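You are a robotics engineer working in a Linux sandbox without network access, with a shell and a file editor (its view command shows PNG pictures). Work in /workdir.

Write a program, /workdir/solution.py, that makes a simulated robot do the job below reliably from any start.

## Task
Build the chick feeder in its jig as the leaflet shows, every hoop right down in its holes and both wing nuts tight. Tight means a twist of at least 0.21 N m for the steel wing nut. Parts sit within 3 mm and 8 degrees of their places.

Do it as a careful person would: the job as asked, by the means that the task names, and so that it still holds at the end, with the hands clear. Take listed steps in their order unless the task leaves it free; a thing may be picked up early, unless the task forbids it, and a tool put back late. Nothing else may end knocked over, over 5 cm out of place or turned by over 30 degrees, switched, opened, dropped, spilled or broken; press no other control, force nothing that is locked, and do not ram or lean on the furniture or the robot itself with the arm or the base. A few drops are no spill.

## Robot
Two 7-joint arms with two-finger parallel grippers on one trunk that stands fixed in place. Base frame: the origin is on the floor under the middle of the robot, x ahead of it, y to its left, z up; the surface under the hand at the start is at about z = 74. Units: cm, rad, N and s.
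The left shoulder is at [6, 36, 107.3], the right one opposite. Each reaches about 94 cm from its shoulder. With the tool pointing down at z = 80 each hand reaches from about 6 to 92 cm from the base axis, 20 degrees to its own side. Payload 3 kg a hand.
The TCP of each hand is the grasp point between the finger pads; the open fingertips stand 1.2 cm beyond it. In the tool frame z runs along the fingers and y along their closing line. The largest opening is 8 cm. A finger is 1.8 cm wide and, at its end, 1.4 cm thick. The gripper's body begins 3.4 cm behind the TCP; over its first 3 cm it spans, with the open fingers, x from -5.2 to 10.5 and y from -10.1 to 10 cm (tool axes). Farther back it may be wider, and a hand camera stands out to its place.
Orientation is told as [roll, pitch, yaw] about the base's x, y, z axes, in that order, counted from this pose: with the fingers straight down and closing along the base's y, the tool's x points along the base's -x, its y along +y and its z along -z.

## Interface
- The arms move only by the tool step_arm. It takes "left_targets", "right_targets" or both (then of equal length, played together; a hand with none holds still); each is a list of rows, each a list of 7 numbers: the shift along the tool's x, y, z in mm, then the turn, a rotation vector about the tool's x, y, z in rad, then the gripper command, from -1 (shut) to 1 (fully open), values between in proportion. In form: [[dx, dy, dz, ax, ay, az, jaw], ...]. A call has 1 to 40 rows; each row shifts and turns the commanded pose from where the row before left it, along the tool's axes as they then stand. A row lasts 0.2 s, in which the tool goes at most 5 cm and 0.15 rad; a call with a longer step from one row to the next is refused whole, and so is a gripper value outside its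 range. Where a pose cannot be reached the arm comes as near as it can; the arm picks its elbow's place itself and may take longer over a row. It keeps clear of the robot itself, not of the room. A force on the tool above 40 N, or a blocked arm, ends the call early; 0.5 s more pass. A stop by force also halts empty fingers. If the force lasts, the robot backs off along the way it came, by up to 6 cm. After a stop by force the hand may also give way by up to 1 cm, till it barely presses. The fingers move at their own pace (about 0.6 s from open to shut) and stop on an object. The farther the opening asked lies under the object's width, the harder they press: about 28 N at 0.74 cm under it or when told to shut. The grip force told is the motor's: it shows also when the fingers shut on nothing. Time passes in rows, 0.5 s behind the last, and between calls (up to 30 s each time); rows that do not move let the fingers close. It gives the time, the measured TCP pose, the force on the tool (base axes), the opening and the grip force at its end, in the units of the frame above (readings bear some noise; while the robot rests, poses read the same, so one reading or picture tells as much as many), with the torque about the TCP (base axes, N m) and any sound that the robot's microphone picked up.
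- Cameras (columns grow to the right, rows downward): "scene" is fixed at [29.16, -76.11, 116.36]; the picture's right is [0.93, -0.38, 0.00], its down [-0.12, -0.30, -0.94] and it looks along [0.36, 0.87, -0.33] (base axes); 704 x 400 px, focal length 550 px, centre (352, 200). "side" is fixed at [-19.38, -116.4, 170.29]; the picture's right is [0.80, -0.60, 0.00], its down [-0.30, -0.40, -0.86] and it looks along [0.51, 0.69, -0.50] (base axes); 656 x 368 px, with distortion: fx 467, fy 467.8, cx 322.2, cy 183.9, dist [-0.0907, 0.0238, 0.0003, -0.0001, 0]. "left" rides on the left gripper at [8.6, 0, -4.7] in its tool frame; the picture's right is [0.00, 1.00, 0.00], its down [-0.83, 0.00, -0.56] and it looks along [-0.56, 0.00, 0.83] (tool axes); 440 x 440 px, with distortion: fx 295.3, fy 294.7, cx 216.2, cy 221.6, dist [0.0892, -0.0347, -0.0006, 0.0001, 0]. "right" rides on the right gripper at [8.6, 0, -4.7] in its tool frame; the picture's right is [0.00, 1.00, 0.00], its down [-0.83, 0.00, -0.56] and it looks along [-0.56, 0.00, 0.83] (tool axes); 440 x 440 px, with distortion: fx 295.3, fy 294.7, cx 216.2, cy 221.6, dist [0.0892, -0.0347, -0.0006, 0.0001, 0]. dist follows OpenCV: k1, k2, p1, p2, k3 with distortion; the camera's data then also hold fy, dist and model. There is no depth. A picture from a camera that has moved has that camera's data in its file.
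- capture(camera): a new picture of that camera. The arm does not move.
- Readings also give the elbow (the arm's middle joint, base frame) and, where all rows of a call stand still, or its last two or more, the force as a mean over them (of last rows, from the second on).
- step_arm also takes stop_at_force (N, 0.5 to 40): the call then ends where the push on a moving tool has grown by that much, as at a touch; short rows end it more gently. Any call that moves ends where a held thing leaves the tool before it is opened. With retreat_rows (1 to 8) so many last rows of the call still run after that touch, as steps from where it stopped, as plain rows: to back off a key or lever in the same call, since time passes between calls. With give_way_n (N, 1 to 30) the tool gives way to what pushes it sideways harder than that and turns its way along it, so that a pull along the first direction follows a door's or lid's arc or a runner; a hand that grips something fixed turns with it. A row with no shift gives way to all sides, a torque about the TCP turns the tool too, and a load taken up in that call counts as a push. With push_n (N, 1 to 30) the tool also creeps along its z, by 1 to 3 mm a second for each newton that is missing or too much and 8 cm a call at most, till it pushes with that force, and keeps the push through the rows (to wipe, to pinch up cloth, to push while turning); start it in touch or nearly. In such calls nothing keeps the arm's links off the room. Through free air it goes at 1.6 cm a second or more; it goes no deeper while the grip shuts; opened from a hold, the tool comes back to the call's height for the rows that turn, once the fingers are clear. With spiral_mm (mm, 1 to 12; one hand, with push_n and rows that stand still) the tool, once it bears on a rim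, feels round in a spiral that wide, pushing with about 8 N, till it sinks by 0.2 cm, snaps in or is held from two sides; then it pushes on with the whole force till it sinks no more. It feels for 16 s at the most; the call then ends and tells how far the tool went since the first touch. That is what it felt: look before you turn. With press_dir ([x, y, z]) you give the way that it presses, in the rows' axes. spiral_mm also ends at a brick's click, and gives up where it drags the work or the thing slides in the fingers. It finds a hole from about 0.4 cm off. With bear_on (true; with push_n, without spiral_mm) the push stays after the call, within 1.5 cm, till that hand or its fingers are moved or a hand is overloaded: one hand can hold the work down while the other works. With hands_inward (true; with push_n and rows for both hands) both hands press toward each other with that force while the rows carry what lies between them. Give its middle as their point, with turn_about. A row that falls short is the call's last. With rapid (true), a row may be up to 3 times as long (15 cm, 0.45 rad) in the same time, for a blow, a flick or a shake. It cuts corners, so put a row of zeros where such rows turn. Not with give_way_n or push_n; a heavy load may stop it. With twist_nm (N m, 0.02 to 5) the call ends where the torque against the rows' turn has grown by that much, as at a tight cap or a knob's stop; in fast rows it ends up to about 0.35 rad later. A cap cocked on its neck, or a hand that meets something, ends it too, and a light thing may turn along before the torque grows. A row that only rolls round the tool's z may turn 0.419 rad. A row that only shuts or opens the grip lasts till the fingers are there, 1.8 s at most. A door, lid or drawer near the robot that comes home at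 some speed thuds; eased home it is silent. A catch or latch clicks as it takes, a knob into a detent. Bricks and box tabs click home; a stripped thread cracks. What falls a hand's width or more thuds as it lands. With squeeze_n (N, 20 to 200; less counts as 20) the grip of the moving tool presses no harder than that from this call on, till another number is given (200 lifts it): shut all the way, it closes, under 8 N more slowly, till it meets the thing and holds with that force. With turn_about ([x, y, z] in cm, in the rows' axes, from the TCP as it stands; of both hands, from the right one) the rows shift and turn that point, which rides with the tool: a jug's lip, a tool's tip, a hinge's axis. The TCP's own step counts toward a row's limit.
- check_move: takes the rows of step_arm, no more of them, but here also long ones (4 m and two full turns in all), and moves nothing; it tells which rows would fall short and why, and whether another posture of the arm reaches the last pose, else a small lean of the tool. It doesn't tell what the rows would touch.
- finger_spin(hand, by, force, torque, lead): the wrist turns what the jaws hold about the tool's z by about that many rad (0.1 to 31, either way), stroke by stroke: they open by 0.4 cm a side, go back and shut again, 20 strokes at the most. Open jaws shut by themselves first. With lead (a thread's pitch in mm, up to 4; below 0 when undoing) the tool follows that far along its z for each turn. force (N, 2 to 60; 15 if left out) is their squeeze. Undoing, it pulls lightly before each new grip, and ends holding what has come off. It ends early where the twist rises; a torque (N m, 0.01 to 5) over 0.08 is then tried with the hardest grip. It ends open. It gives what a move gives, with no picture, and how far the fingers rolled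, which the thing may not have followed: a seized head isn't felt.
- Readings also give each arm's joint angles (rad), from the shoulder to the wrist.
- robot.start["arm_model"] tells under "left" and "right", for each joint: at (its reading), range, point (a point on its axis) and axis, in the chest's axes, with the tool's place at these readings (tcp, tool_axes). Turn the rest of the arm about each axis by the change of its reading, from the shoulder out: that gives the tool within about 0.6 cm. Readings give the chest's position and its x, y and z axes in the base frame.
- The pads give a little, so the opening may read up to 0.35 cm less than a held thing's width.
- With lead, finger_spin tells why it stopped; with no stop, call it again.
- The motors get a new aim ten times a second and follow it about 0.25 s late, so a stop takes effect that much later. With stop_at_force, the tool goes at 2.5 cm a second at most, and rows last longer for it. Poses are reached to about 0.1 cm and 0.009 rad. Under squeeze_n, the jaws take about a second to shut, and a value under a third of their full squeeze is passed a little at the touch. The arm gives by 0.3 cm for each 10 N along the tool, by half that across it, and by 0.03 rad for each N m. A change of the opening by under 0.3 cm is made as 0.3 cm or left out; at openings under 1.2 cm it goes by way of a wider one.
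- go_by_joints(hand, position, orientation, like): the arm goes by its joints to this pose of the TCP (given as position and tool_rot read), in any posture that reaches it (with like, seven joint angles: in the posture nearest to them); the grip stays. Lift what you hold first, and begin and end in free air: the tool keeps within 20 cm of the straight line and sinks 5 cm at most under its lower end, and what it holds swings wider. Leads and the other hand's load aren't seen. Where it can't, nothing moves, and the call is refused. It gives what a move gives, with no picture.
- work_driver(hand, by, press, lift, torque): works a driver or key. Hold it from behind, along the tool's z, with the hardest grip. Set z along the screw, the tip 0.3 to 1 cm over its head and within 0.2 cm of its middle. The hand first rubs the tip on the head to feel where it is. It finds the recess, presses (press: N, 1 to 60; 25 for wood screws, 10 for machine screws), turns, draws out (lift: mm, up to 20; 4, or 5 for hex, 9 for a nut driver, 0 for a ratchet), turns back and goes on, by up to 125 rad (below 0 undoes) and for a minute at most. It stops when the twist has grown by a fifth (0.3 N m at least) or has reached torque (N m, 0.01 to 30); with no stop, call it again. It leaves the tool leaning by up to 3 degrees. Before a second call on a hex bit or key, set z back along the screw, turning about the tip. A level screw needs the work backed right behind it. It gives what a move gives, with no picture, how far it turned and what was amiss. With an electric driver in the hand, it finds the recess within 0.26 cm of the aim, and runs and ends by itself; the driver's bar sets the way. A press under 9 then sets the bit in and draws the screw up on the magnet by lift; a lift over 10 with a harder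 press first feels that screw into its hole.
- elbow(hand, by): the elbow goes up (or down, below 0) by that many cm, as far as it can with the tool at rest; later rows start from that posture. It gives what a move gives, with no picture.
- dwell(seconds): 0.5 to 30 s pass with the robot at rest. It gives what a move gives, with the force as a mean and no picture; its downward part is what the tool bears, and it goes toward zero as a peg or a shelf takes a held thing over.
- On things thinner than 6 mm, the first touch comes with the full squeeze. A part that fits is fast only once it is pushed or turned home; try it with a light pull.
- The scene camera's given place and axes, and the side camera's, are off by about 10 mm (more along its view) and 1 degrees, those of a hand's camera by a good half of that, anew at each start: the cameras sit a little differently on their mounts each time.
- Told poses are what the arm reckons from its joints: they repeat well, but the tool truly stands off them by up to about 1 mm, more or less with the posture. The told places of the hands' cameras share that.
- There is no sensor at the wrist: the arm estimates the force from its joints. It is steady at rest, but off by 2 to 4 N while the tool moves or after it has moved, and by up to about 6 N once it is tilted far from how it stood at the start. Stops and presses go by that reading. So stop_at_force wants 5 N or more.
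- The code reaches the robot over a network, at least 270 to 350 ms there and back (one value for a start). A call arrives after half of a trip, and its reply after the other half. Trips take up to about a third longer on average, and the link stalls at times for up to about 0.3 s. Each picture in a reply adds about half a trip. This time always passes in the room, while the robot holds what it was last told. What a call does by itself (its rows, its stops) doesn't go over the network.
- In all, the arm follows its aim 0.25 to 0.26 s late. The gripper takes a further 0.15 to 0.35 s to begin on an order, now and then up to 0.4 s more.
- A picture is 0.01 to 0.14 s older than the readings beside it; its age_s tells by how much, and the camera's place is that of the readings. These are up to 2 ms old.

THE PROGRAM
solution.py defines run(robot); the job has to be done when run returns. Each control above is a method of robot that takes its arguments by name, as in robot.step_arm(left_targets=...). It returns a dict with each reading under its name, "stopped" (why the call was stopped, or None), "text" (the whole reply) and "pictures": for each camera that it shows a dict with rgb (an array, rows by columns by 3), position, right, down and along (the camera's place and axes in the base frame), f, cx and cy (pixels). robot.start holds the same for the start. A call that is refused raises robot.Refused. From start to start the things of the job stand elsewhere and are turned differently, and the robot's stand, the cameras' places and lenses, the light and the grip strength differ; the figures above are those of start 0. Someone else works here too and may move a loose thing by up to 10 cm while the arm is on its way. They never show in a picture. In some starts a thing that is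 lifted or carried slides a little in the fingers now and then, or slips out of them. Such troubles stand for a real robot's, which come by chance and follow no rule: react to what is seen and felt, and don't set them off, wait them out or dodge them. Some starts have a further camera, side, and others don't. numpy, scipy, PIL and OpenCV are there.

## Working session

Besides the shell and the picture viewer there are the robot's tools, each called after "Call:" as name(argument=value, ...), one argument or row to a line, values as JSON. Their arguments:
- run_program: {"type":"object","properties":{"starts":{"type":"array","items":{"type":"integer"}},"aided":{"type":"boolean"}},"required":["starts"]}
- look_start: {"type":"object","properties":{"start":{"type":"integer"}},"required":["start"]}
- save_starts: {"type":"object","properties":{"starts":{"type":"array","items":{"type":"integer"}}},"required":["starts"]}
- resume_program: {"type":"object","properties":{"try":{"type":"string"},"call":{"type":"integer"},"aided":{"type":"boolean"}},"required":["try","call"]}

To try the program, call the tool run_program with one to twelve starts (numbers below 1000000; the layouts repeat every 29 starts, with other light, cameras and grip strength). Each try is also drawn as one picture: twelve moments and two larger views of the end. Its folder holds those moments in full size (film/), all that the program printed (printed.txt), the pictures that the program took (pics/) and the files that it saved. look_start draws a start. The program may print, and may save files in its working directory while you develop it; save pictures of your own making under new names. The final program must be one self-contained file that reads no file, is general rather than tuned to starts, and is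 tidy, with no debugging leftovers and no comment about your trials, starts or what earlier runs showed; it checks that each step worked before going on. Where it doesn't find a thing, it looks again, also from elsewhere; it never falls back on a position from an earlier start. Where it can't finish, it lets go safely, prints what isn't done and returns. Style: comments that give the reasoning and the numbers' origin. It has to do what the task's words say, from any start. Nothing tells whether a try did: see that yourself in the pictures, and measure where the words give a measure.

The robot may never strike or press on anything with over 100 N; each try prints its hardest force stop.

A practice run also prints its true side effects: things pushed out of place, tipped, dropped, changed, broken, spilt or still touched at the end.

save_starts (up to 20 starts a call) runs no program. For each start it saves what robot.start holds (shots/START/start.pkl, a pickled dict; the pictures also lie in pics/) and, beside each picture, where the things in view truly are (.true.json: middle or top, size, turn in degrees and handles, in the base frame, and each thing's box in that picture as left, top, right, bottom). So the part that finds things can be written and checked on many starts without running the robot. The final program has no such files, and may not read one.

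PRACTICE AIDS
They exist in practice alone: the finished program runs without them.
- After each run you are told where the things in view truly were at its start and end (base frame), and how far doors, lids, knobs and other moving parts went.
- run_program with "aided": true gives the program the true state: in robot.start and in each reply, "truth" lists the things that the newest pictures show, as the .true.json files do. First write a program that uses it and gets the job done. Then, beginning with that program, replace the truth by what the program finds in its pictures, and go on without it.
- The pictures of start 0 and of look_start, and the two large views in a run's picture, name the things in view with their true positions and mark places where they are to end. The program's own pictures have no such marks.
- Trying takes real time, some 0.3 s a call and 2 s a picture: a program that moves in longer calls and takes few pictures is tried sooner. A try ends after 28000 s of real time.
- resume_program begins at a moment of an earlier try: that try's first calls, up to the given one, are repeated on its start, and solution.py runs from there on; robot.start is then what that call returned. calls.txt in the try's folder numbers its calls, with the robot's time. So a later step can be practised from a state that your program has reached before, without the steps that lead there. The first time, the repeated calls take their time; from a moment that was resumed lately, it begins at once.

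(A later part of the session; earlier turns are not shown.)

```bash
cd /workdir; wc -l src/*.py; ls runs | tail -15
```

```text
   117 src/10_base.py
   117 src/20_view.py
   144 src/25_edges.py
   151 src/30_hand.py
   138 src/35_parts.py
   123 src/40_trough.py
   132 src/50_bench.py
   219 src/55_search.py
   538 src/60_handle.py
   234 src/70_nuts.py
    93 src/90_run.py
  2006 total
035_start6
035_start8
035_start9
036_start124
036_start125
036_start126
036_start127
036_start128
036_start129
036_start130
036_start131
036_start132
036_start133
036_start134
036_start135
```

```bash
cd /workdir; cat src/70_nuts.py src/90_run.py
```

```text
# ------------------------------------------------------------- the wing nuts

BETWEEN_TIPS = WING_LEVEL * Z


def resting(R):
    """A nut with some axes that rests on the level z = 0, with the middle of its wing tips over the origin."""
    points = (NUT.outline.points - BETWEEN_TIPS) @ R.T
    return Pose(-R @ BETWEEN_TIPS - points[:, 2].min() * Z, R)


# It stands, lies with its wings level, lies rolled onto either wing, or lies on both wings with its base up.
STANDING, LYING, *ASKEW = [resting(turn(X, tilt) @ turn(Z, spin)) for tilt, spin in ((0, 0), (90, 0), (90, 19), (90, -19), (117, 0))]
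# To stand it up, a hand takes it by its wing tips and pitches over by more than 55 degrees; from within
# 36 degrees of upright it falls onto its base.  Pairs of pitches for taking and for letting go:
# A rolled nut has one tip on the bench, which only the whole lower edge of a pad catches.
TURN_UP = {"level": [(-8, 56), (0, 60), (6, 64)], "rolled": [(0, 58), (0, 62)], "base up": [(-25, 60)]}
# A nut may lie so near the jig that the fingers only fit if they take it with part of their width.
ANY_WAY = list(itertools.product(range(0, 360, 15), (-24, -17, -9, 0, 8, 16, 26, 38), (0, -0.4, 0.4, -0.65, 0.65)))


def off_the_bench(rest, ways):
    """How to take a resting nut in some ways (yaw, pitch, aside): midway between the points that the pads will meet."""
    points, upright, found = rest(NUT.outline.points), rest.R[2, 2] > 0.7, []
    for yaw, pitch, aside in ways:
        along = points @ heading(yaw + 90)
        ends = [np.average(points, axis=0, weights=np.exp(k * along / 0.08)) for k in (-1, 1)]
        askew = abs((ends[1] - ends[0]) @ heading(yaw))
        middle = (ends[0] + ends[1]) / 2 + aside * heading(yaw)
        height = pad_height(pitch) + 0.3 * upright
        found.append(grip_at(at_height(middle, height), yaw, pitch, 2 * askew + 10 * aside ** 2, rest))
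    return Handling(found, 4.2, (1.0 if ways is ANY_WAY else 2.5, 3.3), grounded=not upright)


def fit_nut(bench, nut, views, level):
    """The best (merit, pose) for a nut that stands or lies on a level, near where it is thought to be."""
    others, blockers, fits = bench.standing([nut]), bench.blockers([nut]), []
    # The sides of an upright nut mirror the wood; only what faces up looks like steel.
    tops = [piece[piece[:, 2] > low] for piece, low in zip(NUT_PIECES, (0.9, 1.6, 1.6))]
    for rest in [STANDING, LYING] + ASKEW:
        pieces, yaws = (tops, range(0, 180, 15)) if rest is STANDING else (NUT_PIECES, range(0, 360, 15))
        for share, guess in match_shape(views, pieces, "steel", [flat(level * Z, yaw) @ rest for yaw in yaws], nut.middle, 3.0, others)[:2]:
            place = lambda v: sliding(guess)(v).nudged([0, 0, 0, 0, 0, np.radians(v[3])]).shifted(v[4] * Z)
            spin = 6 if abs(rest.R[2, 2]) < 0.1 else 0.01
            pose, edges = fit_outline(views, NUT.outline, place, np.array([0.1, 0.1, 6, spin, 0.05]), (5, 3, 2, 1.5),
                                      lambda pose: NUT.solids(pose) + blockers)
            fits.append((edges + 0.2 * share, pose))
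    note(f"study {[round(float(f[0]), 2) for f in fits]}")
    return max(fits, key=lambda fit: fit[0])


def study_nut(bench, nut):
    """Finds out from close by where a nut is, and returns how it rests."""
    hand = max(bench.hands, key=lambda hand: min(hand.slack(Pose(nut.middle + 8 * Z, down())), 8) - norm(hand.aim.p - nut.middle) / 8)
    views, level = close_looks(bench, hand, nut, at_height(nut.middle, bench.height + 0.7)), hand.trough.p[2] - RIM
    merit, pose = fit_nut(bench, nut, views, level) if views else (0, None)
    note(f"  {hand.side} {pose and np.round(pose(Z), 1)} {pose and np.round(pose.R[2], 2)}")
    if merit < 0.78:                     # nuts reach 0.9 and more, other things 0.7 at the most
        if nut.part is NUT_SPOT:
            bench.add("blemish", NUT_SPOT, nut.pose)   # so that the next search passes over it
        raise Mishap(nut, "is not where it seemed to be")
    rest = resting(turn(Z, -pose.yaw) @ pose.R)
    nut.part, nut.pose = NUT, flat(at_height(pose(BETWEEN_TIPS), level), pose.yaw) @ rest
    return rest


def raised(release, handling):
    """A pose for letting go over the level z = 0, raised as far as the hand needs to clear that."""
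    low, high, needed = hand_boxes(handling.opening)
    corners = (release @ handling.grips[0][1].inv())(box_corners(low, high))
    return release.shifted(max((needed - corners[..., 2].min(1)).max(), 0) * Z)


def stand_up(bench, nut, hand):
    """Moves and turns a nut until it stands upright where a hand can take it.  Returns False if it is hemmed in."""
    to_stud = STANDING, HANDLING["nut"], [hand]
    to_turn = LYING, off_the_bench(LYING, [(90, -25, 0)]), bench.hands
    for _ in range(8):
        rest, choices = study_nut(bench, nut), []
        upright = rest.R[2, 2] > 0.7
        if upright and ease(bench, nut.pose, HANDLING["nut"], [hand], beside_feeder(bench, nut)) < 2.5:
            return True
        if not upright:
            spots = free_spots(bench, nut, *to_stud, otherwise=6)
            for take, leave in TURN_UP["base up" if rest.R[2, 2] < -0.2 else "rolled" if abs(rest.R[2, 0]) > 0.12 else "level"]:
                handling = off_the_bench(rest, [(90, take, 0)])
                release = raised(resting(turn(X, take - leave) @ rest.R), handling)
                targets = [(cost + (leave - 56) / 3, spot @ release) for cost, spot in spots]
                choices.append((plan(bench, [nut], handling, targets), handling))
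        choices = [choice for choice in choices if choice[0] and choice[0][0] < 15]
        if not choices:
            # It is only moved for now, to where there is room for the next step.
            handling = off_the_bench(rest, ANY_WAY)
            targets = [(cost, spot @ rest) for cost, spot in free_spots(bench, nut, *(to_stud if upright else to_turn))]
            choices = [(plan(bench, [nut], handling, targets), handling)]
            if choices[0][0] is None:
                if make_room(bench, nut):
                    continue
                return False
        (_, mover, _, hold, target), handling = min(choices, key=lambda choice: choice[0][0])
        note(f"plan nut move {mover.side} {len(handling.grips)} to {np.round(target.p)} {target.yaw:.0f} pitch {angle_between((nut.pose @ hold.inv()).R, down(mover.split(nut.pose @ hold.inv())[0])):.0f} yaw {mover.split(nut.pose @ hold.inv())[0]:.0f} -> {mover.split(target @ hold.inv())[0]:.0f}")
        pick(bench, mover, nut, hold, handling)
        set_down(bench, mover, target, handling.opening)
    return False


def stand_nuts_up(bench):
    """Done before all else, as the hoops would bar the way to a nut that lies beside the jig."""
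    for hand in bench.hands:
        persist(bench, lambda: stand_up(bench, loose(bench, "nut", lambda nut: nut.part is NUT_SPOT)[0], hand))


class Spanner:
    """A hand at a stud.  It leans away from the bracket, which lets it swing 45 degrees to either side."""

    SWING, OPENING = 45, 3.9
    TRAVEL, TURNS = 0.58, 6              # from the thread's start down to the bracket; M6 has a pitch of 1 mm

    def __init__(self, bench, hand, nut):
        self.bench, self.hand, self.nut = bench, hand, nut
        self.start = nut.seat.p          # where the nut met the thread
        self.swing, self.sunk = 0.0, 0.0

    @property
    def yaw(self):
        return self.hand.trough.yaw + (180 if self.start[0] > 0 else 0)

    def tool(self, swing, rise=0.0):
        # The pads span the wing tips and the top of the body; 2.5 mm inward, their lowest corner clears the jig.
        R = down(self.yaw + swing, NUT_PITCH)
        pad = self.hand.trough(self.start) + (1.5 - 0.75 * self.sunk + rise) * Z + 0.25 * heading(self.yaw + swing)
        return Pose(pad - R @ PAD, R)

    def turn_to(self, swing, step=8.0, **options):
        swings = np.linspace(self.swing, swing, int(np.ceil(abs(swing - self.swing) / step)) + 1)[1:]
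        stopped = self.hand.follow([self.tool(s) for s in swings], **options)
        self.swing = wrap(self.hand.split(self.hand.pose)[0] - self.yaw) if stopped else swing
        return stopped

    def look(self):
        """A picture from above the nut."""
        bench, hand, lifted = self.bench, self.hand, self.tool(self.swing, 2.5)
        hand.jaw = self.OPENING
        if norm(hand.aim.p - lifted.p) < 3:
            hand.follow(hand.line(lifted, 1.0) + hand.swing(self.tool(0, 5), lifted))
        else:
            bench.travel(hand, self.tool(0, 5))
        self.swing = 0.0
        return look_at_work(bench, hand, None)[0]

    def wings(self):
        """The swing at which the pads are parallel to the nut's wings."""
        bench, hand, nut, view = self.bench, self.hand, self.nut, self.look()
        blockers = bench.blockers([nut])
        boxes, fits = (lambda pose: NUT.solids(pose) + blockers), []
        guesses = [hand.trough @ flat(self.start - self.sunk * Z, yaw) for yaw in range(0, 180, 10)]
        for guess in sorted(guesses, key=lambda pose: -support([view], NUT.outline.placed(pose), boxes(pose), 3)[0])[:4]:
            fits.append(fit_outline([view], NUT.outline, lambda v: sliding(guess)(v).shifted(v[3] * Z),
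                                    np.array([0.08, 0.08, 5, 0.08]), (5, 3, 2, 1.5), boxes))
        pose, share = max(fits, key=lambda fit: fit[1])
        note(f"wings {[round(f[1], 2) for f in fits]} {np.round(hand.trough.inv()(pose.p) - self.start, 2)} {pose.yaw:.0f} {[(t['centre'], t['yaw'], t['tilt']) for t in truths(hand, 'nut') if norm(t['centre'] - nut.pose.p) < 3]}")
        return wrap(pose.yaw - self.yaw - 40, 180) + 40

    def shut(self):
        self.hand.grip(0)
        if self.hand.opening < 1.0:      # the nut's body is 1.4 cm across, the stud 0.6
            self.hand.grip(self.OPENING)
            self.hand.move(self.tool(self.swing, 3), 1.0)
            self.nut.seat = None
            raise Mishap(self.nut, "is not on its stud")

    def come_down(self, swing):
        self.hand.follow(self.hand.swing(self.tool(swing, 2.5)))
        self.hand.settle(self.tool(swing))
        self.swing = swing

    def spin_down(self):
        """Quarter turns, on the wing tips and on the body by turns, until the nut is nearly seated."""
        self.look()
        self.come_down(0)
        turned = 0.0
        while turned < 360 * self.TURNS - 140:
            start = self.swing
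            self.shut()
            self.sunk = self.TRAVEL * (turned + 90) / (360 * self.TURNS)
            stiff = self.turn_to(-self.SWING, twist_nm=0.45)
            note(f"stroke {turned:.0f} {start:.0f}->{self.swing:.0f} w {self.hand.opening} M {self.hand.moment[2]:.2f} F {self.hand.force}")
            self.hand.grip(self.OPENING)
            if stiff:
                break
            turned += start - self.swing
            self.turn_to(self.SWING)

    def tighten(self):
        """Short strokes, in which the pads' edges drive the wings, until the nut has withstood the twist three times."""
        hand, held = self.hand, 0
        for _ in range(50):
            # The edges meet the wings 33 degrees past parallel; 15 degrees on, a fast nut has pried the jaws open.
            self.come_down(float(np.clip(self.wings() - 20, 28 - self.SWING, self.SWING)))
            self.shut()
            start, width = self.swing, hand.opening
            self.turn_to(start - 28, 3, twist_nm=0.9)
            loaded, pried, force = hand.moment[2], hand.opening - width, hand.force
            hand.grip(self.OPENING)
            # The told moment is off by up to 0.2 N m after a move, but the same before and after letting go.
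            twist = loaded - hand.moment[2]
            note(f"tighten {start:.0f}->{self.swing:.0f} w {width} pried {pried:.2f} twist {twist:.2f} F {force} {hand.force}")
            held += twist > 0.3
            if held == 3:
                self.sunk = self.TRAVEL
                self.nut.seat = flat(self.start - self.TRAVEL * Z, self.wings() + self.yaw - hand.trough.yaw)
                return
        raise Trouble("the nut does not get tight")


def screw_on(bench, hand, seats):
    """Puts a nut on the stud on a hand's side and tightens it."""
    handling = HANDLING["nut"]
    nut = min(loose(bench, "nut"), key=lambda nut: (nut.pose.R[2, 2] < 0.7, ease(bench, nut.pose, handling, [hand], bench.cloud())))
    choice = stand_up(bench, nut, hand) and plan_seating(bench, [nut], seats, [hand])
    if not choice:
        raise Mishap(nut, "is out of the hand's reach")
    pick(bench, hand, nut, choice[2], handling)
    insert(bench, hand, choice[3], handling)
    mark(bench, "screw")
    spanner = Spanner(bench, hand, nut)
    spanner.spin_down()
    mark(bench, "tighten")
    # The strokes jog the trough, and the bracket creeps round its stud; once clamped it would stay so.
    bracket = min((t for t in bench.things if t.name == "bracket"), key=lambda t: norm(t.pose.p - nut.pose.p))
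    make_sure(bench, hand, bracket, lambda: [spanner.look()])
    spanner.tighten()

# ------------------------------------------------------------------- the job

def prepare(bench):
    """Calibrates both cameras and finds every part."""
    trough = None
    for hand in bench.hands:
        hand.move(Pose(at_height(hand.aim.p, max(hand.aim.p[2], BENCH + 26)), hand.aim.R))
    for hand in (bench.right, bench.left):
        other = bench.other(hand)
        other.follow(other.swing(bench.parking(other)))
        calibrate(hand, trough or find_trough(hand))
        trough = hand.trough
    bench.height = (bench.left.trough.p[2] + bench.right.trough.p[2]) / 2 - RIM
    bench.trough = bench.add("trough", TROUGH, trough)
    bench.trough.seat = Pose([0, 0, 0])
    survey(bench, ["leaflet", "rack", "block", "bar", "bracket", "bracket", "nut", "nut"])


PARTITION_SEATS = [either_way(flat([x, 0, FLOOR + PARTITION_HEIGHT], 90)) for x in (GUIDE, -GUIDE)]
HOOP_SEATS = [either_way(flat([x, 0, HOOP_DROP - HANDLING["hoop"].entry], 90)) for x in HOLES[::-2, 0]]
BRACKET_SEATS = [[flat([STUD, 0, END_PLATE], 0)], [flat([-STUD, 0, END_PLATE], 180)]]
NUT_SEATS = [either_way(flat([x, 0, STUD_TOP - HANDLING["nut"].entry], 90)) for x in (STUD, -STUD)]
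BAR_SEATS = [either_way(flat([0, 0, END_PLATE + SLOT_BOTTOM + PIN_RADIUS], 0))]


def hoop_leans(bench):
    """Pairs of a hoop and how far its top stands from its place, along the trough."""
    leans = []
    for hand in bench.hands:
        views = close_looks(bench, hand, bench.trough, hand.trough([5.6 * hand.sign, 0, 2]), 2, 19)
        for view in views:
            follow_trough(bench, hand, view, bench.blockers([bench.trough]))
        for hoop in bench.things:
            if hoop.name == "hoop" and hoop.seat is not None and hoop.seat.p[0] * hand.sign > 0:
                pose, _ = as_built(bench, hand, hoop, views)
                leans.append((hoop, hand.trough.inv()(pose.p)[0] - hoop.seat.p[0]))
    return leans


def tip_hoop(bench, hoop, lean):
    """Lays the fingertips on a leaning hoop and draws it just past upright, where the holes' other wall holds it.

    Shutting the jaws on it would jog the trough and fell the others.
    """
    # Its top stands 6.5 mm off when it has fallen over, and at most 1 mm on the far side once it is upright.
    start = 0.65 * np.sign(lean)
    touch = hoop.seat.p + [start - 0.3 * np.sign(hoop.seat.p[0]), 0, 0.15 + FINGERTIP]
    cloud = bench.cloud([hoop])
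    hand, tool = min(((hand, hand.trough @ Pose(touch, down(yaw))) for hand in bench.hands for yaw in (0, 180)),
                     key=lambda way: effort(bench, *way, 0, cloud[cloud[:, 2] > hoop.top + 0.5]) + norm(way[0].aim.p - way[1].p) / 20)
    hand.jaw = 0.0
    drag(bench, hand, tool, hand.trough.R[:, 0] * (-0.22 * np.sign(lean) - start), 0.16)


def set_hoops_right(bench):
    """The work on the nuts jogs the trough, and the hoops fall over as far as their holes let them: 7.7 degrees."""
    for _ in range(6):
        crooked = [(hoop, lean) for hoop, lean in hoop_leans(bench) if abs(lean) > 0.45]
        if not crooked:
            return
        for hoop, lean in crooked:
            tip_hoop(bench, hoop, lean)
    print("some hoops still lean in their holes")


def stand_clear(bench):
    """Puts down whatever a hand still holds, and takes both hands away from the work."""
    for hand in bench.hands:
        try:
            if hand.held:
                put_aside(bench, hand)
            bench.park(hand)
        except (Trouble, Mishap, bench.robot.Refused) as trouble:
            print(f"the {hand.side} hand stays where it is: {trouble}")


def run(robot):
    bench = Bench(robot)
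    steps = [("finding the parts", prepare, ()), ("standing the wing nuts up", stand_nuts_up, ())]
    for kind, places in (("partition", PARTITION_SEATS), ("hoop", HOOP_SEATS), ("bracket", BRACKET_SEATS)):
        steps += [(f"{kind} {i + 1}", build_in, (kind, seats)) for i, seats in enumerate(places)]
    steps += [(f"{hand.side} wing nut", screw_on, (hand, seats)) for hand, seats in zip(bench.hands, NUT_SEATS)]
    steps += [("setting the hoops upright", set_hoops_right, ()), ("spinner bar", build_in, ("bar", BAR_SEATS[0]))]
    try:
        while steps:
            _, step, arguments = steps[0]
            persist(bench, lambda: step(bench, *arguments))
            del steps[0]
        print("the chick feeder is built")
    except (Trouble, robot.Refused) as trouble:
        print(f"{trouble}.  Not done: {', '.join(name for name, _, _ in steps)}")
    stand_clear(bench)
```

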